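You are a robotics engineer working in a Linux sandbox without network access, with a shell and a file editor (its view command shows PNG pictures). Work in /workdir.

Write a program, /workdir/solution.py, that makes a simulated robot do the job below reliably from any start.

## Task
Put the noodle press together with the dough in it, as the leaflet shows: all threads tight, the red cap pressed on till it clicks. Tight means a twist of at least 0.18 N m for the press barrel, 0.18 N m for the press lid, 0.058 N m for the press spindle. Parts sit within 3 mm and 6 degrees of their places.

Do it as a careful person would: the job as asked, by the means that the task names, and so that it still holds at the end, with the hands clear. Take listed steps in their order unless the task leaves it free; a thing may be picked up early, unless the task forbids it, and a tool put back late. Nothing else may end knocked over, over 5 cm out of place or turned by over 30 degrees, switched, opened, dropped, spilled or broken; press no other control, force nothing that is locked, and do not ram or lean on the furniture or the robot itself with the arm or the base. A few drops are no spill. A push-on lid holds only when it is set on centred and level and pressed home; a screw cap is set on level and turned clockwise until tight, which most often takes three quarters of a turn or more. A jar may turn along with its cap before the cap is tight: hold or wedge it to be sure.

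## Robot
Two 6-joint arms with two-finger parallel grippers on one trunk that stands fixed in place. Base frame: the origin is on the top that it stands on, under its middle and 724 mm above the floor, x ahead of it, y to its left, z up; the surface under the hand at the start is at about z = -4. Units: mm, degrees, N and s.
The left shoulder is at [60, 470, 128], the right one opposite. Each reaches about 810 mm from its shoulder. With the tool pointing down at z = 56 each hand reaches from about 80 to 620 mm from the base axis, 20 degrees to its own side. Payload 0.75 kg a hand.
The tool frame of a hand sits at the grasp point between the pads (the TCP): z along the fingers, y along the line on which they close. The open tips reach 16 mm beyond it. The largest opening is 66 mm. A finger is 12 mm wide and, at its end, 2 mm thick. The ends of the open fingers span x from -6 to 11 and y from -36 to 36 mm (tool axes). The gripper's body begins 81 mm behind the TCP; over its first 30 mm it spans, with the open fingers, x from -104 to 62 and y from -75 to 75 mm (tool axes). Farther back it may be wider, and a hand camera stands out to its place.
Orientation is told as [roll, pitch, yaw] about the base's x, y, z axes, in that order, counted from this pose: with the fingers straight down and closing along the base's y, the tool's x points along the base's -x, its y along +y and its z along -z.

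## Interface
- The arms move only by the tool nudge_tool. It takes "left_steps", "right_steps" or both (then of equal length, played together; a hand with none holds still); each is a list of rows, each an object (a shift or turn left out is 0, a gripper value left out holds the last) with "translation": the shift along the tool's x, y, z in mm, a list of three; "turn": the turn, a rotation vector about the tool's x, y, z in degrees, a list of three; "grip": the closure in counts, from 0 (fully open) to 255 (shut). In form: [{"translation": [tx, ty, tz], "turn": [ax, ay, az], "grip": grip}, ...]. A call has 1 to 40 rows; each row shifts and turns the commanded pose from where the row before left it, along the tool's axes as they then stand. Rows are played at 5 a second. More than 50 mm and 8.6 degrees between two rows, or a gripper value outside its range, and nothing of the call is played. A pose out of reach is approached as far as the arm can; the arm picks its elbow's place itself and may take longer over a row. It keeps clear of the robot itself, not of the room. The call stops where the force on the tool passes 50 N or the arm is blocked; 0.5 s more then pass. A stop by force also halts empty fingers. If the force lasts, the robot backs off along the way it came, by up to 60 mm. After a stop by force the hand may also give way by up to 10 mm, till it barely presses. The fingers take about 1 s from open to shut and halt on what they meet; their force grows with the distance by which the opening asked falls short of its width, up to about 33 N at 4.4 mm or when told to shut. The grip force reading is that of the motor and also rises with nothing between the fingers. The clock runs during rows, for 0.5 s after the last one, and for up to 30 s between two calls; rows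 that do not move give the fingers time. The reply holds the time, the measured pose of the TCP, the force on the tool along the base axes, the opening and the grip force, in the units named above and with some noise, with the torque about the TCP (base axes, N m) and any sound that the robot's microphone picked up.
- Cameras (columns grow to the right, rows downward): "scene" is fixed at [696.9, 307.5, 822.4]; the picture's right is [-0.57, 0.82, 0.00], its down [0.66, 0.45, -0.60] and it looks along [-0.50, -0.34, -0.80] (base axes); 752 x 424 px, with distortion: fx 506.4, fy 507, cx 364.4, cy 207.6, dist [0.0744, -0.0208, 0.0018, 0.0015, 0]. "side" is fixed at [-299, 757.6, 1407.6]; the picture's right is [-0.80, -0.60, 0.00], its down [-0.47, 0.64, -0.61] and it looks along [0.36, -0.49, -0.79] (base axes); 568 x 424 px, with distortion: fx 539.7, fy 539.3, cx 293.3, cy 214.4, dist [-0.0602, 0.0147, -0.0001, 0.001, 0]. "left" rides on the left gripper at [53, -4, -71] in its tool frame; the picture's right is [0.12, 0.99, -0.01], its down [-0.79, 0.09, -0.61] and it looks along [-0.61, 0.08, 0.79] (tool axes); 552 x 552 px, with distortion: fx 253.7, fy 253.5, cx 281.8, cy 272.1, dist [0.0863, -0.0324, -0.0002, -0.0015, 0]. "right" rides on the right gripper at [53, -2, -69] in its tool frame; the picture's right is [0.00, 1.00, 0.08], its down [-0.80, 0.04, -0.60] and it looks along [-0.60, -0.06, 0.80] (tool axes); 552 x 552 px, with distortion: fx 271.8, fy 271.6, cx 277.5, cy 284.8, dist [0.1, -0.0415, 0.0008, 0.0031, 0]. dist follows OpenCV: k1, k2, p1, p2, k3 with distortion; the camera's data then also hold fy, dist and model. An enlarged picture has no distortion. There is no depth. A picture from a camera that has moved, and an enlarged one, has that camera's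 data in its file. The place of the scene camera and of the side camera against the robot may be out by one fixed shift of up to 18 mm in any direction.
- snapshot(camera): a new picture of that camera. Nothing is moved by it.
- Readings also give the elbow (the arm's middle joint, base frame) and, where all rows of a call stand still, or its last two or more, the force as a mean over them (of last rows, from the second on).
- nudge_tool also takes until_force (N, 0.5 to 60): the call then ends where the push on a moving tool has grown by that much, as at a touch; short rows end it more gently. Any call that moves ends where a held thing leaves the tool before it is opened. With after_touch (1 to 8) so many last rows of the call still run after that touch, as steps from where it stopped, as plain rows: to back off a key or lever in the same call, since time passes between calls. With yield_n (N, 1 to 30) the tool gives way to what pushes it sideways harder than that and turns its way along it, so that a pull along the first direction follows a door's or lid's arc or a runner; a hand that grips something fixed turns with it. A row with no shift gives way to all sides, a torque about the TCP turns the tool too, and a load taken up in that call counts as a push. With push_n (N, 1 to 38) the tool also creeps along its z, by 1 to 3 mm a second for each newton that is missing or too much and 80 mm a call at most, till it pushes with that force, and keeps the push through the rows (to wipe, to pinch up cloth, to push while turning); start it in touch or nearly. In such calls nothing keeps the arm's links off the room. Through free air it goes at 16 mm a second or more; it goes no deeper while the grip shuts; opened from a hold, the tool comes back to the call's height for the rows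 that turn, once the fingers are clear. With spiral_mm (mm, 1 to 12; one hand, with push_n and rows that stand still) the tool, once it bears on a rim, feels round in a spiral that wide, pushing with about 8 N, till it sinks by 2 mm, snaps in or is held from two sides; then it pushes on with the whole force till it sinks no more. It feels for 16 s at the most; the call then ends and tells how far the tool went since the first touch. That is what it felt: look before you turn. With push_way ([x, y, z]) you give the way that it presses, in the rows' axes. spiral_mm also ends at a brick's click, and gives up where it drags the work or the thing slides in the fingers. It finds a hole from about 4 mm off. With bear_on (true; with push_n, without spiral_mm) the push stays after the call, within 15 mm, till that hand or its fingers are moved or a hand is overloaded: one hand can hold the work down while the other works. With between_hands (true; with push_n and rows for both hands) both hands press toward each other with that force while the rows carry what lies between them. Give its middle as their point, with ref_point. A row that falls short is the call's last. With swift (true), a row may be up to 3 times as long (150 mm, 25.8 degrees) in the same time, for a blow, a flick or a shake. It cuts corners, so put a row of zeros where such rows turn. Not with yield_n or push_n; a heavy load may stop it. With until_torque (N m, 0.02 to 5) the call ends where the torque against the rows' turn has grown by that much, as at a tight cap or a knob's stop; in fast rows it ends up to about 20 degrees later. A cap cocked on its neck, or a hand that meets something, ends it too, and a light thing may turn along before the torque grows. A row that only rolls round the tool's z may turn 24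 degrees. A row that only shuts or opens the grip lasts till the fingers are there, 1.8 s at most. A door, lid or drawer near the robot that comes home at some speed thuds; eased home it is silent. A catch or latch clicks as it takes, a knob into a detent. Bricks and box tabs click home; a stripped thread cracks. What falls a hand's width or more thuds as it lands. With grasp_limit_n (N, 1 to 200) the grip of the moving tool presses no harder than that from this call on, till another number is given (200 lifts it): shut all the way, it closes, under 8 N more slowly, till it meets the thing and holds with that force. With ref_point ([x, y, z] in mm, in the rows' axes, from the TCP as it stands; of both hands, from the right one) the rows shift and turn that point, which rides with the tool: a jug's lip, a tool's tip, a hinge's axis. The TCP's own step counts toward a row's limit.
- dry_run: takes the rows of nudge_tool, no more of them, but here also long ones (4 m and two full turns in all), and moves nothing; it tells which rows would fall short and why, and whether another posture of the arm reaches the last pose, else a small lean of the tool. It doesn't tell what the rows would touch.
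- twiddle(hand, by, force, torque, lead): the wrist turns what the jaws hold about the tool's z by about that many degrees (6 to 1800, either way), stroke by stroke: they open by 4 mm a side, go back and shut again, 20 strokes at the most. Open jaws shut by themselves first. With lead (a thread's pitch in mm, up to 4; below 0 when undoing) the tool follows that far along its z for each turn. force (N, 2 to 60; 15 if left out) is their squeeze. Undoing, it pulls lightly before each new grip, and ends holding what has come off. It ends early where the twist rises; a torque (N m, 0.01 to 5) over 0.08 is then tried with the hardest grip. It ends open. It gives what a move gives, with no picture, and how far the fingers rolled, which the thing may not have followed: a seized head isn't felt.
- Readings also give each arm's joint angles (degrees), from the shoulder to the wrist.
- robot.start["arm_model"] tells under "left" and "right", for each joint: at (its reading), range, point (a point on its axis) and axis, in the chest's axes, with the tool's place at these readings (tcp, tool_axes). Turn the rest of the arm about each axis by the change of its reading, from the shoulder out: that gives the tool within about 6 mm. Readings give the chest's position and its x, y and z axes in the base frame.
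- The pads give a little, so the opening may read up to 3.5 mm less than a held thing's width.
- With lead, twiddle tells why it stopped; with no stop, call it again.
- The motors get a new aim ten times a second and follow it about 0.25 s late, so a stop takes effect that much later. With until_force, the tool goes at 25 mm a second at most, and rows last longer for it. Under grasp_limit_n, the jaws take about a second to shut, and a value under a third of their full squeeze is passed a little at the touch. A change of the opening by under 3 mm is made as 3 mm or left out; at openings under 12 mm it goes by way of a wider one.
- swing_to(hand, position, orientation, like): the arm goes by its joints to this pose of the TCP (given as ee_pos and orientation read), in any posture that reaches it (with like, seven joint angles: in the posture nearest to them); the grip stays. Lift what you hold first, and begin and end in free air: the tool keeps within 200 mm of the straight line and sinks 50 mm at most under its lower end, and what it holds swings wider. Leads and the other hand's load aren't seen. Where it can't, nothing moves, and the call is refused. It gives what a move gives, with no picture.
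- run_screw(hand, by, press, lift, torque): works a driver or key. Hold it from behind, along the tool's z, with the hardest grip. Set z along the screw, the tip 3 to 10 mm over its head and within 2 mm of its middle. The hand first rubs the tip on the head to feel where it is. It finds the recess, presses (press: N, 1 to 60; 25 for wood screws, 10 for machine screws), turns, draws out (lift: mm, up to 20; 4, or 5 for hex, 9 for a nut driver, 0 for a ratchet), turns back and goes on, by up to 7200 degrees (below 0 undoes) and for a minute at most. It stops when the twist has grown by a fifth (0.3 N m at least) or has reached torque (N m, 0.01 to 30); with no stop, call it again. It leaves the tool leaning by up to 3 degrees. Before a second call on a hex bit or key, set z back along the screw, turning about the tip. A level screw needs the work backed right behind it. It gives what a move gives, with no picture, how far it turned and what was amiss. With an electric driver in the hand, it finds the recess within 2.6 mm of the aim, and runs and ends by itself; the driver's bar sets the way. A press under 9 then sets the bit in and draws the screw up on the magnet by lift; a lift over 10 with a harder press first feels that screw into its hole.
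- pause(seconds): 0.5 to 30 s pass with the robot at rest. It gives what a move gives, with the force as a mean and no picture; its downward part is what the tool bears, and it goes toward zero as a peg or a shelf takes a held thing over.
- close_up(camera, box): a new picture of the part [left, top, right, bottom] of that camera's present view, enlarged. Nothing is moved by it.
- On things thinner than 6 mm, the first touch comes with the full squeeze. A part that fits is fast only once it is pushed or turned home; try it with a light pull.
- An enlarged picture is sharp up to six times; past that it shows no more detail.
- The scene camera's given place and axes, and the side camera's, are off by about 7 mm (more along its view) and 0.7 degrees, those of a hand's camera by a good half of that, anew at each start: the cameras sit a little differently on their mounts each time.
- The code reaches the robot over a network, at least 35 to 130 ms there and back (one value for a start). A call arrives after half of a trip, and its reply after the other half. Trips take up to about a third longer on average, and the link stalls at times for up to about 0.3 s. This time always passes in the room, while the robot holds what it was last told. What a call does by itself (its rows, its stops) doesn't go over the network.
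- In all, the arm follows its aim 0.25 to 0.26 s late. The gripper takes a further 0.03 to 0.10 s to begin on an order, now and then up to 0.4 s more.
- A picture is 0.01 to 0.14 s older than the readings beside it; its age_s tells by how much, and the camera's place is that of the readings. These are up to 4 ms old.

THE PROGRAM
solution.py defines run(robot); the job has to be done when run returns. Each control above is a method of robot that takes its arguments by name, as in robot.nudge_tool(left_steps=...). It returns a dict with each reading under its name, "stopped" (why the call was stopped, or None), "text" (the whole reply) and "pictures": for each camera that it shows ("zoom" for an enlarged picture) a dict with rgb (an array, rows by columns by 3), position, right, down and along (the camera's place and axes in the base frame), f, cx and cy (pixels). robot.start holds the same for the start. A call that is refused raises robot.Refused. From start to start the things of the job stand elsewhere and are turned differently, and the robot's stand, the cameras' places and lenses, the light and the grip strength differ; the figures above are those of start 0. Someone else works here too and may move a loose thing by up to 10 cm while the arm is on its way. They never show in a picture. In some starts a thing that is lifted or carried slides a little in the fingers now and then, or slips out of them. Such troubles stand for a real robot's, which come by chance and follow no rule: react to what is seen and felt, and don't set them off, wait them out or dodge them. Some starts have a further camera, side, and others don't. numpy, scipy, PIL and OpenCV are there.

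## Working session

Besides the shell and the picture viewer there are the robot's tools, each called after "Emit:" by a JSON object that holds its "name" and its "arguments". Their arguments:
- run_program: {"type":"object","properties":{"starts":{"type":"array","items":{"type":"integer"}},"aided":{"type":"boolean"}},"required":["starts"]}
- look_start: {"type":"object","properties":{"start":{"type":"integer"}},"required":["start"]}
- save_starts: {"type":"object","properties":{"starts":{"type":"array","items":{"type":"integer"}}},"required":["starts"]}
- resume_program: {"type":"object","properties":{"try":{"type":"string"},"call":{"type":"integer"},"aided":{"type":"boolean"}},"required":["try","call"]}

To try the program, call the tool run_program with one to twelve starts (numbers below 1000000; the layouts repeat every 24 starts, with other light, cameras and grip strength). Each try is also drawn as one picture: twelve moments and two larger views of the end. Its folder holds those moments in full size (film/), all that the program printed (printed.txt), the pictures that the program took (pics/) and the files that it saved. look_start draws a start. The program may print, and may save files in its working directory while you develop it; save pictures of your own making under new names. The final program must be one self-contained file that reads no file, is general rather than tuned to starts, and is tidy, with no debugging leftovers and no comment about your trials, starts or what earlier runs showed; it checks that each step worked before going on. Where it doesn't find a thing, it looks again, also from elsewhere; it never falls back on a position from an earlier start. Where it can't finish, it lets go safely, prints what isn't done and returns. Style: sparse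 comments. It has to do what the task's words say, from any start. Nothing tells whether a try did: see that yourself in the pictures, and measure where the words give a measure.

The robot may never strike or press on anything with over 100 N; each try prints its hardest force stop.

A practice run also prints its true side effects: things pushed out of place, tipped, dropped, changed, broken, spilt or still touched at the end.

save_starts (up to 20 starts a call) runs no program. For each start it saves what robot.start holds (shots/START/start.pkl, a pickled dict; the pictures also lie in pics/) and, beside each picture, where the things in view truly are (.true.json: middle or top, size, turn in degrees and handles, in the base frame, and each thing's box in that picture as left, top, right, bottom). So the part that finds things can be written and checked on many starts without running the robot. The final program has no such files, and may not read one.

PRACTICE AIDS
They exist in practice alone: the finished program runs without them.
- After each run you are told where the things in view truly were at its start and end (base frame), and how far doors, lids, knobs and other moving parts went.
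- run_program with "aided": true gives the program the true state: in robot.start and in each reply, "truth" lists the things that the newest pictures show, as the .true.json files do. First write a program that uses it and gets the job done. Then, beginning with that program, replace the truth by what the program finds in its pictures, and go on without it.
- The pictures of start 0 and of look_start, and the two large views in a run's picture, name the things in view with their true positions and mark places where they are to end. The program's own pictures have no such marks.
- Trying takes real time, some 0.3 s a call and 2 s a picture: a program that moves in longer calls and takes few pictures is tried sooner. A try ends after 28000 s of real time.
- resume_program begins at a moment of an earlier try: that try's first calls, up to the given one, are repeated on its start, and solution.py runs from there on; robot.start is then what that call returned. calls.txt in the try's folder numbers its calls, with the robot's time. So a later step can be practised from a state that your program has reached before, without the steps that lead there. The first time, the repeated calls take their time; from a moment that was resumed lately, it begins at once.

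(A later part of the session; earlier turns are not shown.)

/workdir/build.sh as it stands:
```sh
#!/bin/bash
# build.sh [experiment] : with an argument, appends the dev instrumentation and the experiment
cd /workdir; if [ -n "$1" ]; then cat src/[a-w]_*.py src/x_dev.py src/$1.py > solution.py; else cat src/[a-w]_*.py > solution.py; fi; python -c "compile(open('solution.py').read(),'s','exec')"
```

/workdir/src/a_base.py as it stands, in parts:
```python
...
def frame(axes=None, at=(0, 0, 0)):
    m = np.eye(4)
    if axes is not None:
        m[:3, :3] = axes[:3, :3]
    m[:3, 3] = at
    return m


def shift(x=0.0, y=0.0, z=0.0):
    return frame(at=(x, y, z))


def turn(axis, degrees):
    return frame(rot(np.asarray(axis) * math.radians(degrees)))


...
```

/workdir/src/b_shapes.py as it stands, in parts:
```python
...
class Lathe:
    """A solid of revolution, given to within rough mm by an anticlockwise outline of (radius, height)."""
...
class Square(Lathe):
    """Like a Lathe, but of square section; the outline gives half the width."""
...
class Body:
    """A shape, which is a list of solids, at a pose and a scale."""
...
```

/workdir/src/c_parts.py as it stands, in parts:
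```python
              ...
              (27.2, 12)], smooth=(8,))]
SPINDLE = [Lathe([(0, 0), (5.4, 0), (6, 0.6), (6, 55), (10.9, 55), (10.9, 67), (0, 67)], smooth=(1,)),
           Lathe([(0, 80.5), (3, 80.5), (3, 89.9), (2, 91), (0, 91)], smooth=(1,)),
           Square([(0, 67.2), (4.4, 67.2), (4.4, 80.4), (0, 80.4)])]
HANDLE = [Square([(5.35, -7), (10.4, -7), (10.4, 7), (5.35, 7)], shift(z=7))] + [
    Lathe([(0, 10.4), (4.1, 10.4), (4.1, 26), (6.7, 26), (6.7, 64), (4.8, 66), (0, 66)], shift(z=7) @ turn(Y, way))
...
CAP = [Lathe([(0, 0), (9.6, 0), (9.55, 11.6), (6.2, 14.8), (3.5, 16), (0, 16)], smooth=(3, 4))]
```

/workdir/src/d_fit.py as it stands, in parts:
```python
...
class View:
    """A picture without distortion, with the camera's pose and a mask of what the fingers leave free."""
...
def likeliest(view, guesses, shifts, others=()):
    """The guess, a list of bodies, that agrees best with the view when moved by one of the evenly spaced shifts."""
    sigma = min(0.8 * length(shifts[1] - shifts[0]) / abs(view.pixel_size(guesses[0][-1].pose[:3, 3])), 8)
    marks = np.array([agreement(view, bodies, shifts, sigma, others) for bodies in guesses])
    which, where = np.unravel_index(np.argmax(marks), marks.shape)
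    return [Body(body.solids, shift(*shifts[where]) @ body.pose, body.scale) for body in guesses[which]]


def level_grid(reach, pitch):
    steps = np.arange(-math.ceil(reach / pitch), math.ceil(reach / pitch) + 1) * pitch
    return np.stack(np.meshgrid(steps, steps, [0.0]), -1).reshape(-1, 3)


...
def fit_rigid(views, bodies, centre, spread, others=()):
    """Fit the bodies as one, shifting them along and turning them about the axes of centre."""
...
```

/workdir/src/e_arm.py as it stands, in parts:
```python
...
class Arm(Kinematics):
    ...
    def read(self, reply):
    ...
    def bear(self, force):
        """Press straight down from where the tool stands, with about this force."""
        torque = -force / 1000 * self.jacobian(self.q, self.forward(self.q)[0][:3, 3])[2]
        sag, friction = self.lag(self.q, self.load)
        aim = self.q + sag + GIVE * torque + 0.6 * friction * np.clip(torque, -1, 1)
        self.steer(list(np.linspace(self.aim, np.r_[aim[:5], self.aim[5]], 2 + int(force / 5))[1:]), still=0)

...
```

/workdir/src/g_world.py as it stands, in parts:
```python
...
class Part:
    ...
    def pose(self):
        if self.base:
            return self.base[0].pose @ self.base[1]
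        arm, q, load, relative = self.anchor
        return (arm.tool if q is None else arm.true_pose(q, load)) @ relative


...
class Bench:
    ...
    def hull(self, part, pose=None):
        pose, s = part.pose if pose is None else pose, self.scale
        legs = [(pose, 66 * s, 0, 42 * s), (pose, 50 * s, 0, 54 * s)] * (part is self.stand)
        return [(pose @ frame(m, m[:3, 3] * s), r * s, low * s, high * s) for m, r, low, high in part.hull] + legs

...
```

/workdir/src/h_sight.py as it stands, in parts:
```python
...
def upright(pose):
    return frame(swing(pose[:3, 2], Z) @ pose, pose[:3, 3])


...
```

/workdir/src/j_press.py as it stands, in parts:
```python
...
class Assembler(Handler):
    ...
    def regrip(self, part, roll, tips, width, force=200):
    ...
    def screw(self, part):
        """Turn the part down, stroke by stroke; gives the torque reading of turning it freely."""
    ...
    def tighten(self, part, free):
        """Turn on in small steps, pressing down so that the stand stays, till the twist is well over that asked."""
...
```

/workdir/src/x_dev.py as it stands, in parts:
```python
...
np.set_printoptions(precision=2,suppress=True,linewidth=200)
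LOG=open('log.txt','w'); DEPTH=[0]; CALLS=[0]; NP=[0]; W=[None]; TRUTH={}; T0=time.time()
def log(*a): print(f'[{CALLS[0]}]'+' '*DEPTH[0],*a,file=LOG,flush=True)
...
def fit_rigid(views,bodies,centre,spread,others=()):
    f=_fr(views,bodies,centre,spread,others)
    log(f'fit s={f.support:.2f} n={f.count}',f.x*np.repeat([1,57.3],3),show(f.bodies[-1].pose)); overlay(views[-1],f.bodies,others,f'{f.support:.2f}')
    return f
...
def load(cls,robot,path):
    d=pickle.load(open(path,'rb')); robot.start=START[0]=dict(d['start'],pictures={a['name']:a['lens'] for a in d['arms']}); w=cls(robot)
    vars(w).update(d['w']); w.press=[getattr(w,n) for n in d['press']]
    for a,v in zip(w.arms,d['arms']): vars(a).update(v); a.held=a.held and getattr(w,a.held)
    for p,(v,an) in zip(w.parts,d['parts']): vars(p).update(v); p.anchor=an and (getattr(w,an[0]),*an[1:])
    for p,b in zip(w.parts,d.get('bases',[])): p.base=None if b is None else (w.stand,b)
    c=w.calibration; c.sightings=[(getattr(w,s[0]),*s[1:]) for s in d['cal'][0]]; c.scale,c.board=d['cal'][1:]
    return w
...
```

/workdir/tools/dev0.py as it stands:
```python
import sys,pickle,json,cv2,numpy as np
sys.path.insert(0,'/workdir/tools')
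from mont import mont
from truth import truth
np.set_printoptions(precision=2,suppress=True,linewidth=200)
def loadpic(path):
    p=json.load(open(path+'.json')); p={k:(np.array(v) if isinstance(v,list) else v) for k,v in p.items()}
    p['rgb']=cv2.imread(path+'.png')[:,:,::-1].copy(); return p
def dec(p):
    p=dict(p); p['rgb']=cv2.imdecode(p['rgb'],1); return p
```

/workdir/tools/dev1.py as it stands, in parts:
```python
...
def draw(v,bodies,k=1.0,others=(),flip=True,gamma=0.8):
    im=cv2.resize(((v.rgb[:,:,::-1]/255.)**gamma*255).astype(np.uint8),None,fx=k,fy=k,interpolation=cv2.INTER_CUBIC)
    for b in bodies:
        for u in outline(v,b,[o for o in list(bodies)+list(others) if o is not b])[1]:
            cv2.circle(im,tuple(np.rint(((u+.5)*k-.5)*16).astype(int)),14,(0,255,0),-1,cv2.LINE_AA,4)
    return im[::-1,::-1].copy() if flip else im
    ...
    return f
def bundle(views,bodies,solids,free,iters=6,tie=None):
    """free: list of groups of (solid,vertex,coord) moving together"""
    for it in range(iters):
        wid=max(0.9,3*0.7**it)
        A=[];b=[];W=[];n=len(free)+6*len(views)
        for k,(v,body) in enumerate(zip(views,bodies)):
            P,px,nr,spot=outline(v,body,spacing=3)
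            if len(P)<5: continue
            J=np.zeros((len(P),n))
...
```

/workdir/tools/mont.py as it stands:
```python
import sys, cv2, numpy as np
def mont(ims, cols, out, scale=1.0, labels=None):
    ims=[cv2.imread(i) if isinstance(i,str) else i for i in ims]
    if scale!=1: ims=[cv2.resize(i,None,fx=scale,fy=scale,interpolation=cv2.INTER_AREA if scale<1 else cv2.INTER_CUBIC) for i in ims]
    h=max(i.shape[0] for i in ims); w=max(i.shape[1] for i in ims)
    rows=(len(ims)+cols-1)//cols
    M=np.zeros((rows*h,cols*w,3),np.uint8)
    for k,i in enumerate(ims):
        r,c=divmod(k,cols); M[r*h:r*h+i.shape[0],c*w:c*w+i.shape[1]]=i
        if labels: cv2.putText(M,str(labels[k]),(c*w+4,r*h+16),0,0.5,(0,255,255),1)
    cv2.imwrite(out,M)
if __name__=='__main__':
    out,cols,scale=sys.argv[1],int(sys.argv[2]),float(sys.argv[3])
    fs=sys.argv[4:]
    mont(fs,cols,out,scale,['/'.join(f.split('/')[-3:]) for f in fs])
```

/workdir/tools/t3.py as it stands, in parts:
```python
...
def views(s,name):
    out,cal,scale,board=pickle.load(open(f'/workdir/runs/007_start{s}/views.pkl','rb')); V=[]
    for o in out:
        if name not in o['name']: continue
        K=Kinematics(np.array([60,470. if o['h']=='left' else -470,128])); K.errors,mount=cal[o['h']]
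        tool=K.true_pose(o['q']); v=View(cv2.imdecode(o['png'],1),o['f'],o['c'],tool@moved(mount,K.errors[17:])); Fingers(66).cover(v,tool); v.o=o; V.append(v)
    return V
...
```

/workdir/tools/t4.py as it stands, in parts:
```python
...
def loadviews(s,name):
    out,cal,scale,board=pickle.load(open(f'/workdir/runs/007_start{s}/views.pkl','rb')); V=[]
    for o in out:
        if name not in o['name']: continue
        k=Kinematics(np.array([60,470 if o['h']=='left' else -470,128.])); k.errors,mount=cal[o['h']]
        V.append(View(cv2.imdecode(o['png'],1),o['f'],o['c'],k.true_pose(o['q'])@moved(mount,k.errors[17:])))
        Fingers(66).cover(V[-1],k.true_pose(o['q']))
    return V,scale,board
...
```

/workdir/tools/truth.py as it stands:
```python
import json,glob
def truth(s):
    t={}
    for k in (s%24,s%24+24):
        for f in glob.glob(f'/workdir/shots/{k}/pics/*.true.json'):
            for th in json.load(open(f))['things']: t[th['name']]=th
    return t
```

```bash
cd /workdir && cut -c1-150 runs/020_start9/log.txt | grep -E "\] *(T |off |SAVED|fit|held|##|twist|bear|!!)" | grep -v "T stand" | cut -c1-118
```

```text
[370]  fit s=0.36 n=250 [ 2.02 -0.3  -3.46 -2.35  4.57 -0.96] <[ 311.1 -116.5  203.5] z[-4.8 -0.5] h-81>
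[370]  fit s=0.75 n=235 [-0.31 -0.04  2.41 -1.81  5.22  8.88] <[ 309.4 -117.4  198.3] z[-0.   1.7] h-91>
[370]  held True <[ 5.  -0.2 66.9] z[-0.1  0.4] h126>
[371]   fit s=0.76 n=941 [ 0.7   0.06 -0.23 -0.07  0.12  0.03] <[ 320.2 -106.1  150.8] z[ 0.1 -0. ] h9>
[376]   fit s=0.77 n=960 [ 0.22  0.18  0.21 -0.04  0.16  0.1 ] <[ 320.5 -106.   151. ] z[ 0.1 -0.1] h9>
[377]  fit s=0.76 n=242 [-0.01 -0.09  0.05 -0.04  0.1   0.21] <[ 320.3 -105.5  182.8] z[ 0.  -0.2] h-91>
[377]  held True <[ 5.1 -0.2 67. ] z[-0.2  0.4] h127>
[378] off (0.94,10.82)
[380] twist q5 159.7 lag 0.88 z 237.7 [-2.2, -4.6, -2.2] 0.14 645.4 43
[383]   twist q5 -160.0 lag -0.00 z 237.6 [2.6, 4.2, 0.9] -0.11 651.1 49
[384]    fit s=0.70 n=304 [-0.28 -0.47 -0.73  0.55 -0.83 -2.41] <[ 320.7 -106.3  169.9] z[-0.8 -0.5] h-54>
[384]    fit s=0.71 n=307 [-0.01  0.03  0.04 -0.05 -0.03  3.59] <[ 320.7 -106.3  169.9] z[-0.8 -0.5] h34>
[389]  twist q5 158.8 lag 1.19 z 234.7 [-1.5, -3.1, -0.4] 0.09 663.0 70
[392]   twist q5 -159.7 lag -0.31 z 234.6 [0.7, 2.0, -1.1] -0.1 668.6 76
[393]    fit s=0.69 n=294 [ 0.51  0.19 -0.58  0.66 -1.21  2.15] <[ 320.7 -106.3  167. ] z[-1.2 -0.7] h78>
[393]    fit s=0.67 n=293 [ 0.05 -0.02 -0.02  0.08 -0.12  1.64] <[ 320.8 -106.2  167. ] z[-1.3 -0.8] h159>
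[396]  twist q5 159.2 lag 0.76 z 232.2 [0.0, 0.2, 0.0] 0.11 680.5 107
[399]   twist q5 -159.6 lag -0.41 z 232.2 [-0.4, -1.5, -0.9] -0.07 686.2 113
[400]    fit s=0.68 n=294 [ 0.86  0.54  0.12  0.63 -1.11  1.35] <[ 320.8 -106.4  164.8] z[-1.1 -0.6] h-159>
[400]    fit s=0.69 n=277 [ 0.17 -0.    0.06  0.2  -0.38  2.02] <[ 321.2 -106.2  164.9] z[-1.5 -0.9] h-157>
[405]  twist q5 159.2 lag 0.79 z 230.0 [0.4, 1.1, 0.9] 0.12 699.7 142
[408]   twist q5 -159.5 lag -0.51 z 230.0 [0.2, 1.2, -1.2] -0.12 705.4 148
[409]    fit s=0.69 n=281 [-0.13 -0.17 -0.31  0.8  -1.16 -2.58] <[ 320.8 -106.6  162. ] z[-1.2 -0.8] h-118>
[409]    fit s=0.70 n=280 [-0.01 -0.02 -0.1   0.17 -0.01 -5.79] <[ 320.9 -106.6  161.9] z[-1.3 -0.8] h-119>
[412]  ## nudge_tool stopped in row 19 (right hand): the torque grew by the amount asked; the commanded pose is now th
[412]  twist q5 96.4 lag 0.00 z 228.0 [2.1, 4.0, 3.7] -0.14 714.6 169
[415]   twist q5 96.2 lag 0.20 z 227.9 [1.5, 3.9, 1.6] -0.07 717.8 174
[416]    fit s=0.64 n=281 [-0.66  0.85  0.42  1.13  1.17  0.19] <[ 320.1 -105.9  160.1] z[ 1.2 -1.1] h-15>
[416]    fit s=0.66 n=280 [-0.1   0.12  0.11  0.12  0.15 -0.63] <[ 319.9 -105.7  160.3] z[ 1.3 -1.3] h-0>
[419]  twist q5 97.4 lag 0.97 z 227.8 [-3.7, -6.3, 2.4] 0.17 721.7 182
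[420]  twist q5 99.2 lag 1.17 z 227.9 [-3.2, -4.8, 1.6] 0.35 722.5 184
[424]  fit s=0.75 n=965 [-0.09 -0.29 -0.21 -0.17  0.09  0.21] <[ 320.2 -106.3  150.8] z[0.2 0.1] h9>
[425]  fit s=0.63 n=334 [ 0.33 -0.24 -1.82  0.67  0.69 -0.31] <[ 320.6 -106.6  158.4] z[ 0.7 -0.7] h-4>
[425]  fit s=0.61 n=332 [ 0.04 -0.06 -0.23  0.12  0.03  3.31] <[ 320.6 -106.6  158.1] z[ 0.8 -0.7] h79>
[425] off (0.47,-4.15)
[426] T spindle [325.0, -106.0, 204.0] 172.0 0 [160.0, 247.0] nominal 156.9
[426] SAVED spindle call 426 real 192
[429]   fit s=0.81 n=286 [ 0.82 -0.42  1.26 -0.9  -2.07 -0.19] <[ 293.8 -296.9   20.3] z[14.8 -0.7] h88>
[434]  fit s=0.80 n=263 [0.17 0.29 0.08 0.71 0.04 0.04] <[ 293.9 -297.3   44. ] z[14.  -0.5] h89>
[434]  held True <[ 2.9  0.3 18.2] z[0.1 0.7] h-180>
[436]  fit s=0.83 n=264 [ 0.02 -0.06  0.01 -0.06 -0.   -0.02] <[331.6 -91.5 270. ] z[ 0.2 -0. ] h54>
[436]  held True <[ 3.   0.2 18.2] z[0.1 0.7] h-180>
[437]   fit s=0.74 n=573 [ 0.02 -0.3   0.29 -0.09 -0.06 -0.37] <[ 320.1 -106.6  162.6] z[0.  0.1] h79>
[440]   fit s=0.70 n=640 [-0.58 -0.05  0.14 -0.08 -0.03  3.39] <[ 319.6 -106.3  162.7] z[0.  0.1] h82>
[441]  fit s=0.83 n=264 [-0.    0.03  0.02 -0.28  0.07  0.04] <[ 319.7 -106.5  253. ] z[0.3 0.1] h79>
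[441]  held True <[ 3.   0.2 18.3] z[0.  0.4] h-180>
[441] SAVED handleover call 441 real 223
[442] off (0.68,-0.34)
[443] T handle [325.0, -106.0, 231.0] 79.0 0 [224.0, 238.0] nominal 223.8
[443] T spindle [325.0, -106.0, 204.0] 172.0 0 [160.0, 247.0] nominal 156.9
[447]  fit s=0.72 n=774 [ 0.3  -0.11 -0.37 -0.03 -0.02 -0.54] <[ 319.8 -106.5  162.3] z[0. 0.] h82>
[448]  fit s=0.85 n=306 [ 0.31 -0.41 -0.07  0.05  0.34  0.11] <[ 319.6 -106.7  226.3] z[ 0.4 -0.1] h79>
[448] off (0.37,-0.05)
[449] T handle [325.0, -107.0, 231.0] 79.0 0 [224.0, 238.0] nominal 223.8
[449] SAVED handle call 449 real 239
[450]  !! the right arm has no free way
```

```bash
cd /workdir
sed -n 40,70p tools/dev1.py; ls runs/020_start9/pics | head -50 | tr '\n' ' '; cat runs/020_start9/pics/$(ls runs/020_start9/pics | grep zoom.json | tail -1) | head -c 700
```

```text
                J[:,len(free)+6*k+j]=dp(e); J[:,len(free)+6*k+3+j]=dp(np.cross(e,P-body.pose[:3,3]))/50
            for j,g in enumerate(free):
                for (si,vi,c) in g:
                    s=solids[si]; sp=spot-100*si; m=len(s.a)
                    w=np.where((sp>=0)&(sp<m),np.maximum(0,1-abs((sp-vi+m/2)%m-m/2)),0)
                    L=body.local(s,P); D=(unit(L*[1,1,0]) if type(s) is Lathe else L*[1,1,0]/abs(L[:,:2]).max(1,keepdims=True)) if c==0 else np.tile(Z,(len(P),1))
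                    J[:,j]+=w*dp(D@(body.pose@s.place)[:3,:3].T*body.scale)
            at,st=v.crossings(px,nr,10)
            w=st*np.exp(-.5*(at/wid)**2); w/=w.sum(1,keepdims=True)+.25
            A.append(J);W.append(w.sum(1));b.append((w*at).sum(1))
        A=np.vstack(A);W=np.concatenate(W);b=np.concatenate(b)
        H=(A.T*W)@A+np.eye(n)*0.5
        d=np.linalg.solve(H,A.T@b)
        for j,g in enumerate(free):
            for (si,vi,c) in g: solids[si].a[vi,c]+=d[j]
        for s in solids:
            cr=s.creases; s.__init__(s.a,s.place); s.creases=cr
        for k,(v,body) in enumerate(zip(views,bodies)):
            x=d[len(free)+6*k:][:6]/[1,1,1,50,50,50]; v.pose=body.pose@inv(moved(body.pose,x))@v.pose
    for s in solids: print([tuple(float(x) for x in np.round(a,2)) for a in s.a])
def accumulate(V,B,rr,zz,res=.15,k=4):
    r=np.arange(*rr,res);z=np.arange(*zz,res); A=np.zeros((len(z),len(r)))
    for v,b in zip(V,B):
        im=v.blurred(.6); gx=cv2.Sobel(im,-1,1,0)/8; gy=cv2.Sobel(im,-1,0,1)/8; m=(gx*gx+gy*gy).sum(2)+0.08**2
        F=np.dstack([(gx*gx-gy*gy).sum(2)/m,(2*gx*gy).sum(2)/m])*v.free[...,None]
        for ph in np.random.rand()+np.arange(0,6.28,6.28/max(24,400//len(V))):
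            o=np.array([np.cos(ph),np.sin(ph),0]); P=r[None,:,None]*o+z[:,None,None]*Z
            px=v.project(carry(b.pose,P*b.scale)); t=unit(v.project(carry(b.pose,(P+.01*np.cross(Z,o))*b.scale))-px)
            g=cv2.remap(F,np.float32(px),None,1); A+=np.maximum(0,-(g[...,0]*(t[...,0]**2-t[...,1]**2)+g[...,1]*2*t[...,0]*t[...,1])-.5*np.hypot(g[...,0],g[...,1]))
    im=cv2.resize(cv2.applyColorMap(np.uint8(255*((A-A.min())/(A.max()-A.min()))**1.3),cv2.COLORMAP_INFERNO)[::-1],None,fx=k,fy=k,interpolation=1)
    tp=lambda a,c:(int((a-r[0])/res*k+k/2),int((z[-1]-c)/res*k+k/2))
420_zoom.json 420_zoom.png 424_zoom.json 424_zoom.png 425_zoom.json 425_zoom.png 430_zoom.json 430_zoom.png 431_zoom.json 431_zoom.png 438_zoom.json 438_zoom.png 448_zoom.json 448_zoom.png 455_zoom.json 455_zoom.png 465_zoom.json 465_zoom.png 472_zoom.json 472_zoom.png 480_zoom.json 480_zoom.png 482_zoom.json 482_zoom.png 483_scene.json 483_scene.png 486_zoom.json 486_zoom.png 491_zoom.json 491_zoom.png 493_zoom.json 493_zoom.png 494_zoom.json 494_zoom.png 497_zoom.json 497_zoom.png 498_zoom.json 498_zoom.png 500_scene.json 500_scene.png 504_zoom.json 504_zoom.png 505_zoom.json 505_zoom.png 506_scene.json 506_scene.png {"position": [305.0, -149.3, 351.8], "right": [-0.9694, 0.2341, -0.0745], "down": [0.1479, 0.798, 0.5842], "along": [0.1961, 0.5552, -0.8082], "f": 489.1, "cx": 288.3, "cy": 441.2, "age_s": 0.038}
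```

```bash
cd /workdir && python - <<'E'
s=open('src/x_dev.py').read()
s=s.replace('''    log(f'fit s=''','''    v=views[-1]; nm=lambda b:([k for k,x in globals().items() if x is b.solids] or ['?'])[0]
    pickle.dump(dict(call=CALLS[0],jpg=cv2.imencode('.jpg',v.rgb[:,:,::-1],[1,97])[1],free=cv2.imencode('.png',v.free)[1],f=v.f,c=v.centre,pose=v.pose,support=f.support,centre=centre,spread=spread,
        first=[(nm(b),b.pose,b.scale) for b in bodies],bodies=[(nm(b),b.pose,b.scale) for b in f.bodies],others=[(nm(b),b.pose,b.scale) for b in others]),FITS); FITS.flush()
    log(f'fit s=''').replace("LOG=open('log.txt','w');","LOG=open('log.txt','w'); FITS=open('fits.pkl','wb');")
open('src/x_dev.py','w').write(s)
s=open('src/g_world.py').read()
s=s.replace('''        legs = [(pose, 66 * s''','''        if part is self.handle and part in self.press:
            return [(pose, 66 * s, -part.seat * s, part.height * s)]
        legs = [(pose, 66 * s''')
open('src/g_world.py','w').write(s)
open('tools/dev1.py','a').write('''
def fits(run):
    import pickle
    f=open(f'/workdir/runs/{run}/fits.pkl','rb'); out=[]
    while True:
        try: d=pickle.load(f)
        except Exception: return out
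        for k in('first','bodies','others'): d['n'+k]=[b[0] for b in d[k]]; d[k]=[Body(globals()[n],p,s) for n,p,s in d[k] if n!='?']
        d['view']=lambda d=d:View(cv2.imdecode(d['jpg'],1)[:,:,::-1].copy(),d['f'],d['c'],d['pose'],cv2.imdecode(d['free'],0))
        out.append(d)
''')
E
./build.sh x10
```

```text
(no output)
```

Emit:
{"name": "resume_program", "arguments": {"try": "016_start9", "call": 366, "aided": true}}

```text
start 9: the program ran to its end; ended at 822 s after 139 calls; force stops 0; side effects: none; picture: runs/021_start9/film.png
truly, at the start (base frame, mm): noodle press stand middle [397.0, -45.0, 46.0], turned -43.0 degrees; brass noodle die middle [202.0, 263.0, 15.0], turned -21.0 degrees; noodle dough middle [397.0, 318.0, 34.0], turned 41.0 degrees; white piston middle [202.0, 98.0, 23.0], turned 48.0 degrees; black cross handle middle [301.0, -297.0, 24.0], turned 89.0 degrees; press barrel middle [331.0, 239.0, 38.0], turned 65.0 degrees; press lid middle [435.0, -215.0, 25.0], turned -151.0 degrees; press spindle middle [445.0, -285.0, 54.0], turned 91.0 degrees; red end cap middle [220.0, -252.0, 18.0], turned -74.0 degrees; beech board middle [342.0, -54.0, 15.0], turned -86.0 degrees; noodle press leaflet middle [621.0, -53.0, 132.0], turned -88.0 degrees
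truly, at the end (base frame, mm): noodle press stand middle [324.0, -108.0, 46.0], turned -78.0 degrees; white piston middle [324.0, -108.0, 147.0], turned -11.0 degrees; black cross handle middle [324.0, -108.0, 231.0], turned 56.0 degrees; press barrel middle [324.0, -108.0, 115.0], turned -66.0 degrees; press lid middle [324.0, -108.0, 164.0], turned 110.0 degrees; press spindle middle [324.0, -108.0, 204.0], turned 148.0 degrees; red end cap middle [324.0, -108.0, 246.0], turned -109.0 degrees; napkin middle [643.0, 412.0, 20.0], its own corners [[605.0, 294.0, 8.0], [638.0, 375.0, -1.0], [674.0, 504.0, -1.0], [593.0, 385.0, 25.0]], 17% lying open
```

```bash
cd /workdir && cut -c1-150 runs/021_start9/log.txt | sed -n '/SAVED handle /,$p' | grep -E "\] *(T |off |SAVED|fit|held|##|twist|bear|!!)" | cut -c1-118
```

```text
[456] SAVED handle call 456 real 241
[459]   fit s=0.81 n=139 [-1.43  0.15  4.52 -0.38 -2.75  0.  ] <[ 213.1 -252.8   16.5] z[-2.7  0.4] h-74>
[464]  fit s=0.75 n=92 [-0.66  0.51  2.54  0.76 -0.65  0.  ] <[ 212.3 -251.6   37.4] z[-0.8  0.5] h-74>
[464]  held True <[ 2.1  0.5 21. ] z[0.6 0.6] h-100>
[466]  fit s=0.70 n=92 [-0.08  0.01  0.15  0.48 -0.12  0.01] <[ 332.9 -116.9  270.2] z[0.1 0.3] h-113>
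[466]  held True <[ 2.   0.4 21.2] z[0.8 1.1] h-100>
[467]   fit s=0.77 n=860 [ 0.2   0.07  0.23 -0.14  0.1  -0.71] <[ 318.7 -107.7  162.6] z[0.2 0. ] h-33>
[472]   fit s=0.74 n=887 [-0.16  0.37  0.29 -0.18  0.08 -0.02] <[ 318.8 -107.3  162.9] z[0.2 0.1] h-33>
[473]  fit s=0.78 n=91 [ 1.21  0.19 -2.06  0.06 -4.61 -0.05] <[ 318.6 -106.5  256.1] z[-3.7  2.5] h-114>
[473]  held True <[ 2.7  0.6 19. ] z[5.4 1.2] h-100>
[478]   fit s=0.76 n=827 [ 0.16  0.18  0.03 -0.12  0.09 -0.29] <[ 319.1 -107.2  162.9] z[0.1 0. ] h-33>
[479]  fit s=0.75 n=91 [-0.48 -0.1   1.24 -0.02  0.55  0.01] <[ 319.2 -107.5  252.2] z[ 0.4 -0.4] h-114>
[479]  held True <[ 2.3  0.5 20.3] z[4.8 1.1] h-100>
[479] SAVED capover call 479 real 278
[480] off (0.54,11.01)
[481] T stand [324.0, -108.0, 46.0] -78.0 0 [10.0, 81.0] nominal 0.0
[481] T cap [325.0, -109.0, 253.0] -113.0 6 [244.0, 262.0] nominal 244.8
[482] bear4 q5 87.3 lag 0.25 z 270.8 [-4.7, -4.3, -2.4] -0.06 801.2 284
[482] off (1.01,10.49)
[483] T stand [324.0, -108.0, 46.0] -78.0 0 [10.0, 81.0] nominal 0.0
[483] T cap [325.0, -109.0, 252.0] -113.0 6 [243.0, 260.0] nominal 243.7
[484] bear8 q5 87.3 lag 0.25 z 266.5 [1.7, 2.4, 4.0] -0.04 802.3 287
[484] off (1.24,6.19)
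[485] T stand [324.0, -108.0, 46.0] -78.0 0 [10.0, 81.0] nominal 0.0
[485] T cap [324.0, -108.0, 248.0] -113.0 6 [239.0, 257.0] nominal 239.5
[486] bear12 q5 87.3 lag 0.26 z 265.2 [2.3, 2.3, 9.2] -0.02 803.6 291
[486] off (1.29,4.90)
[487] T stand [324.0, -108.0, 46.0] -78.0 0 [10.0, 81.0] nominal 0.0
[487] T cap [324.0, -108.0, 247.0] -113.0 6 [238.0, 256.0] nominal 238.5
[488] bear16 q5 87.3 lag 0.26 z 264.6 [-3.9, -4.9, 7.2] -0.03 805.2 295
[488] off (1.69,4.33)
[489] T stand [324.0, -108.0, 46.0] -78.0 0 [10.0, 81.0] nominal 0.0
[489] T cap [324.0, -108.0, 246.0] -113.0 5 [238.0, 255.0] nominal 238.5
[490] ## nudge_tool heard: snap
[490] bear20 q5 87.3 lag 0.28 z 263.8 [-2.1, -1.9, 12.2] -0.09 806.9 299
[490] off (1.34,3.53)
[491] T stand [324.0, -108.0, 46.0] -78.0 0 [10.0, 81.0] nominal 0.0
[491] T cap [324.0, -108.0, 246.0] -113.0 3 [237.0, 254.0] nominal 237.4
[492] bear25 q5 87.3 lag 0.28 z 263.6 [-0.4, -1.3, 17.0] -0.06 808.9 304
[492] off (1.34,3.37)
[493] T stand [324.0, -108.0, 46.0] -78.0 0 [10.0, 81.0] nominal 0.0
[493] T cap [324.0, -108.0, 246.0] -112.0 2 [238.0, 254.0] nominal 238.5
[494] bear30 q5 87.3 lag 0.28 z 263.6 [-2.0, -3.9, 18.2] -0.01 811.0 310
[494] off (1.37,3.29)
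[495] T stand [324.0, -108.0, 46.0] -78.0 0 [10.0, 81.0] nominal 0.0
[495] T cap [324.0, -108.0, 246.0] -111.0 2 [238.0, 254.0] nominal 238.5
[496] bear35 q5 87.5 lag 0.08 z 263.5 [0.4, 1.3, 25.5] 0.05 813.3 317
[496] off (1.46,3.27)
[497] T stand [324.0, -108.0, 46.0] -78.0 0 [10.0, 81.0] nominal 0.0
[497] T cap [324.0, -108.0, 246.0] -110.0 1 [238.0, 254.0] nominal 238.5
[498] fit s=0.76 n=91 [-0.33 -0.   -0.45  0.41 -3.35  0.02] <[ 318.7 -106.7  244. ] z[-1.8  2.1] h-114>
[498] held True <[ 1.6  0.5 19.8] z[8.1 1.6] h-100>
[502]  fit s=0.87 n=811 [-0.03 -0.34  0.22 -0.1   0.07  0.55] <[ 318.9 -107.4  163.1] z[0.1 0. ] h-33>
[503]  fit s=0.84 n=140 [-0.74  0.26  1.86 -1.6  -1.53 -0.  ] <[ 317.9 -106.4  245.9] z[-1.5  1.6] h-114>
[503] off (1.50,5.33)
[504] T stand [324.0, -108.0, 46.0] -78.0 0 [10.0, 81.0] nominal 0.0
[504] T cap [324.0, -108.0, 246.0] -109.0 0 [238.0, 253.0] nominal 238.5
```

```bash
cd /workdir
cut -c1-150 runs/021_start9/log.txt | sed '/SAVED spindle /,$d' | grep -E "\] *(TRUE stand|##|twist|!!)" | cut -c1-100 | tail -22; python tools/mont.py v/a.jpg 4 0.7 runs/021_start9/o04{59,73,98}.jpg runs/021_start9/o050{2,3}.jpg $(ls runs/021_start9/o04[23]*.jpg | head -3)
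```

```text
[380] twist q5 159.3 lag 1.28 z 237.7 [2.2, 3.5, 4.7] 0.15 645.4 46
[383]   twist q5 -159.9 lag -0.13 z 237.1 [-1.3, -3.0, -3.3] -0.07 651.1 53
[389]  twist q5 159.1 lag 0.89 z 234.7 [0.4, -1.1, -0.2] 0.1 665.1 80
[392]   twist q5 -159.7 lag -0.31 z 233.4 [3.6, 4.8, 1.6] -0.09 670.7 86
[400]  twist q5 159.3 lag 0.69 z 231.7 [4.5, 5.0, 6.7] 0.12 687.0 115
[403]   twist q5 -159.8 lag -0.20 z 231.2 [0.3, -0.4, -1.6] -0.08 692.7 121
[407]  twist q5 159.1 lag 0.88 z 228.7 [-1.2, -1.5, -0.3] 0.08 703.1 145
[410]   twist q5 -159.8 lag -0.19 z 228.2 [0.3, 2.3, 0.4] -0.08 708.8 150
[416]  TRUE stand [324.0, -108.0, 46.0] -78.0 0 
[416]  ## nudge_tool stopped in row 22 (right hand): the torque grew by the amount asked; the comman
[416]  twist q5 137.6 lag 0.00 z 227.0 [3.6, 6.2, 6.2] -0.12 719.9 171
[419]   twist q5 120.2 lag -0.22 z 226.7 [-1.1, -1.1, -1.7] -0.06 723.0 175
[423]  twist q5 120.9 lag 1.08 z 226.6 [-2.8, -4.1, 2.8] 0.17 726.9 183
[424]  twist q5 123.2 lag 0.78 z 226.6 [-2.6, -4.0, 3.8] 0.15 727.7 184
[425]  twist q5 124.6 lag 1.38 z 226.6 [-1.2, -1.9, 2.7] 0.36 728.5 186
```

View /workdir/v/a.jpg

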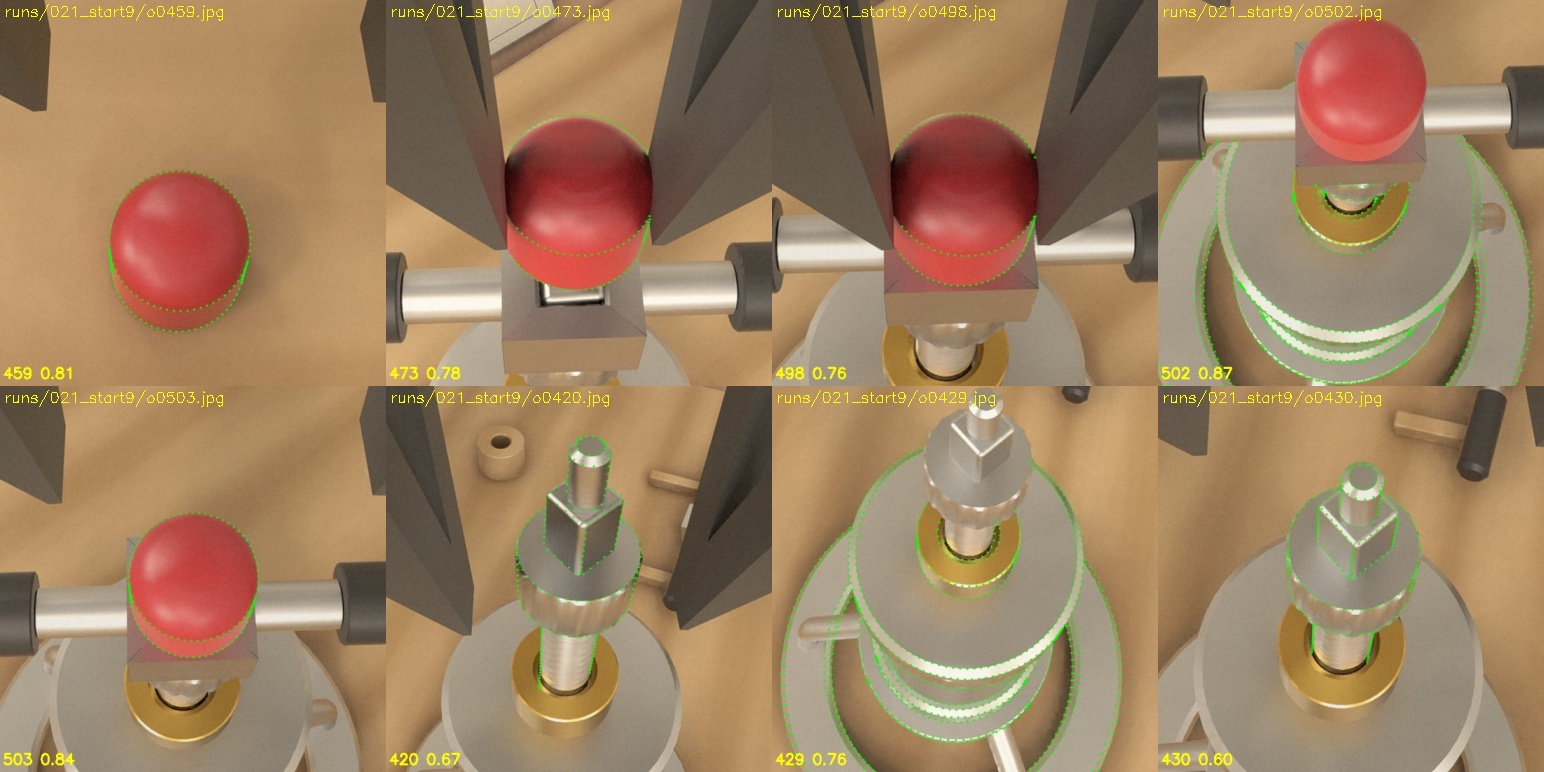

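```bash
cd /workdir/tools && sed -i 's/def bundle(views,bodies,solids,free,iters=6,tie=None):/def bundle(views,bodies,solids,free,iters=6,prior=[.5]*6,fp=.5):/; s/H=(A.T\*W)@A+np.eye(n)\*0.5/H=(A.T*W)@A+np.diag([fp]*len(free)+list(prior)*len(views))/' dev1.py && cat > t5.py <<'E'
from dev1 import *
from t4 import loadviews
from truth import truth
F=fits('021_start9'); s=F[0]['bodies'][0].scale
P=[d for d in F if 'STAND' in d['nbodies']]; print(s,[ (d['call'],d['bodies'][2].pose[:3,3].round(1)) for d in P])
z0=np.median([d['bodies'][2].pose[2,3] for d in P])-145*s; xy=np.median([d['bodies'][2].pose[:2,3] for d in P if d['call']>425],0); print(z0,xy)
def board(name,solids,yawed):
    V=[];B=[]
    for st in(0,9):
        vs,sc,lev=loadviews(st,name); t=[t for n,t in truth(st).items() if name in n][0]
        for v in vs:
            b=likeliest(v,[[Body(solids,shift(*t['centre'][:2],lev)@turn(Z,t['yaw']),sc)]],level_grid(14,.7))
            f=fit_rigid([v],b,b[0].pose,[1,1,.01,1e-4,1e-4,.05])
            if f.support>.5: V.append(v);B.append(f.bodies[0])
    return V,B
V,B=board('cap',CAP,0)
for d in F:
    if d['nbodies']==['CAP'] and d['call'] in(459,498,503):
        V.append(d['view']()); b=Body(CAP,shift(*d['bodies'][0].pose[:2,3],z0+(238*s if d['call']>480 else 0)),s)
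        B.append(fit_rigid([V[-1]],likeliest(V[-1],[[b]],level_grid(5,.4)),b.pose,[1,1,.01,1e-4,1e-4,.01]).bodies[0]); print(B[-1].pose[:3,3])
print(len(V)); bundle(V,B,CAP,[[(0,1,0)],[(0,2,0)],[(0,2,1)],[(0,3,1)],[(0,4,0)]],prior=[1,1,1e6,1e6,1e6,1],fp=50)
im=[draw(v,[b],.4) for v,b in zip(V,B)][-8:]
V,B=board('spindle',SPINDLE,1)
for d in F:
    if d['nbodies']==['SPINDLE'] and d['call'] in(420,430) and d['spread'][5]==.05:
        V.append(d['view']()); b=Body(SPINDLE,frame(upright(d['bodies'][0].pose),[*xy,z0+157*s]),s)
        B.append(fit_rigid([V[-1]],[b],b.pose,[.5,.5,.01,1e-4,1e-4,.05]).bodies[0]); print(B[-1].pose[:3,3])
print(len(V)); bundle(V,B,SPINDLE,[[(0,2,0),(0,3,0),(0,1,0)],[(0,4,0),(0,5,0)],[(0,3,1),(0,4,1)],[(0,5,1),(0,6,1),(2,0,1),(2,1,1)],[(1,1,0),(1,2,0)],[(1,2,1)],[(1,3,0)],[(1,3,1),(1,4,1)],[(2,1,0),(2,2,0)],[(2,2,1),(2,3,1),(1,0,1),(1,1,1)]],prior=[1,1,1e6,1e6,1e6,1],fp=50)
im2=[draw(v,[b],.4) for v,b in zip(V,B)][-8:]
cv2.imwrite('../v/a.jpg',np.vstack([np.hstack(im),np.hstack(im2)]))
E
python t5.py
```

```text
0.9555935023531944 [(371, array([ 320.3, -106.1,  150.8])), (376, array([ 320.3, -106.3,  150.9])), (429, array([ 318.8, -107.8,  150.9])), (442, array([ 318.8, -107.9,  151.2])), (447, array([ 318.7, -107.4,  151.1])), (454, array([ 318.7, -107.6,  150.9])), (467, array([ 318.7, -107.7,  151.1])), (472, array([ 318.7, -107.3,  151.4])), (478, array([ 319. , -107.2,  151.4])), (502, array([ 318.8, -107.4,  151.7]))]
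12.57457595725748 [ 318.77 -107.52]
[ 213.48 -252.72   12.58]
[ 319.78 -108.42  240.01]
[ 318.53 -106.95  240.01]
3
[(0.0, 0.0), (9.81, 0.0), (9.87, 10.34), (6.2, 14.8), (3.5, 16.0), (0.0, 16.0)]
[ 319.62 -107.38  162.6 ]
[ 319.03 -107.56  162.6 ]
10
[(0.0, 0.0), (5.42, 0.0), (6.02, 0.6), (6.02, 55.22), (10.77, 55.22), (10.77, 67.42), (0.0, 67.42)]
[(0.0, 80.9), (2.96, 80.9), (2.96, 90.64), (1.99, 91.89), (0.0, 91.89)]
[(0.0, 67.62), (4.27, 67.62), (4.27, 80.8), (0.0, 80.8)]Traceback (most recent call last):
  File "/workdir/tools/t5.py", line 30, in <module>
    cv2.imwrite('../v/a.jpg',np.vstack([np.hstack(im),np.hstack(im2)]))
                             ~~~~~~~~~^^^^^^^^^^^^^^^^^^^^^^^^^^^^^^^^
    return _nx.concatenate(arrs, 0, dtype=dtype, casting=casting)
           ~~~~~~~~~~~~~~~^^^^^^^^^^^^^^^^^^^^^^^^^^^^^^^^^^^^^^^
ValueError: all the input array dimensions except for the concatenation axis must match exactly, but along dimension 1, the array at index 0 has size 663 and the array at index 1 has size 1768
```

```bash
cd /workdir && python - <<'E'
s=open('src/c_parts.py').read()
a=s.index('SPINDLE ='); b=s.index('HANDLE =')
s=s[:a]+'''SPINDLE = [Lathe([(0, 0), (5.4, 0), (6, 0.6), (6, 55), (10.72, 55), (10.72, 67.1), (0, 67.1)], smooth=(1,)),
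           Lathe([(0, 80.6), (2.96, 80.6), (2.96, 90.2), (2, 91.3), (0, 91.3)], smooth=(1,)),
           Square([(0, 67.25), (4.27, 67.25), (4.27, 80.45), (0, 80.45)])]
'''+s[b:]
a=s.index('CAP =')
s=s[:a]+'CAP = [Lathe([(0, 0), (9.85, 0), (9.85, 10.7), (6.5, 14.6), (3.5, 15.8), (0, 16)], smooth=(3, 4), rough=0.2)]\n'
open('src/c_parts.py','w').write(s)
E
python tools/mont.py v/a.jpg 3 0.7 shots/{3,10}/pics/000_left.png shots/5/pics/000_right.png; python tools/mont.py v/b.jpg 3 0.7 shots/{3,10,5,17,30,38}/pics/000_scene.png
```

```text
(no output)
```

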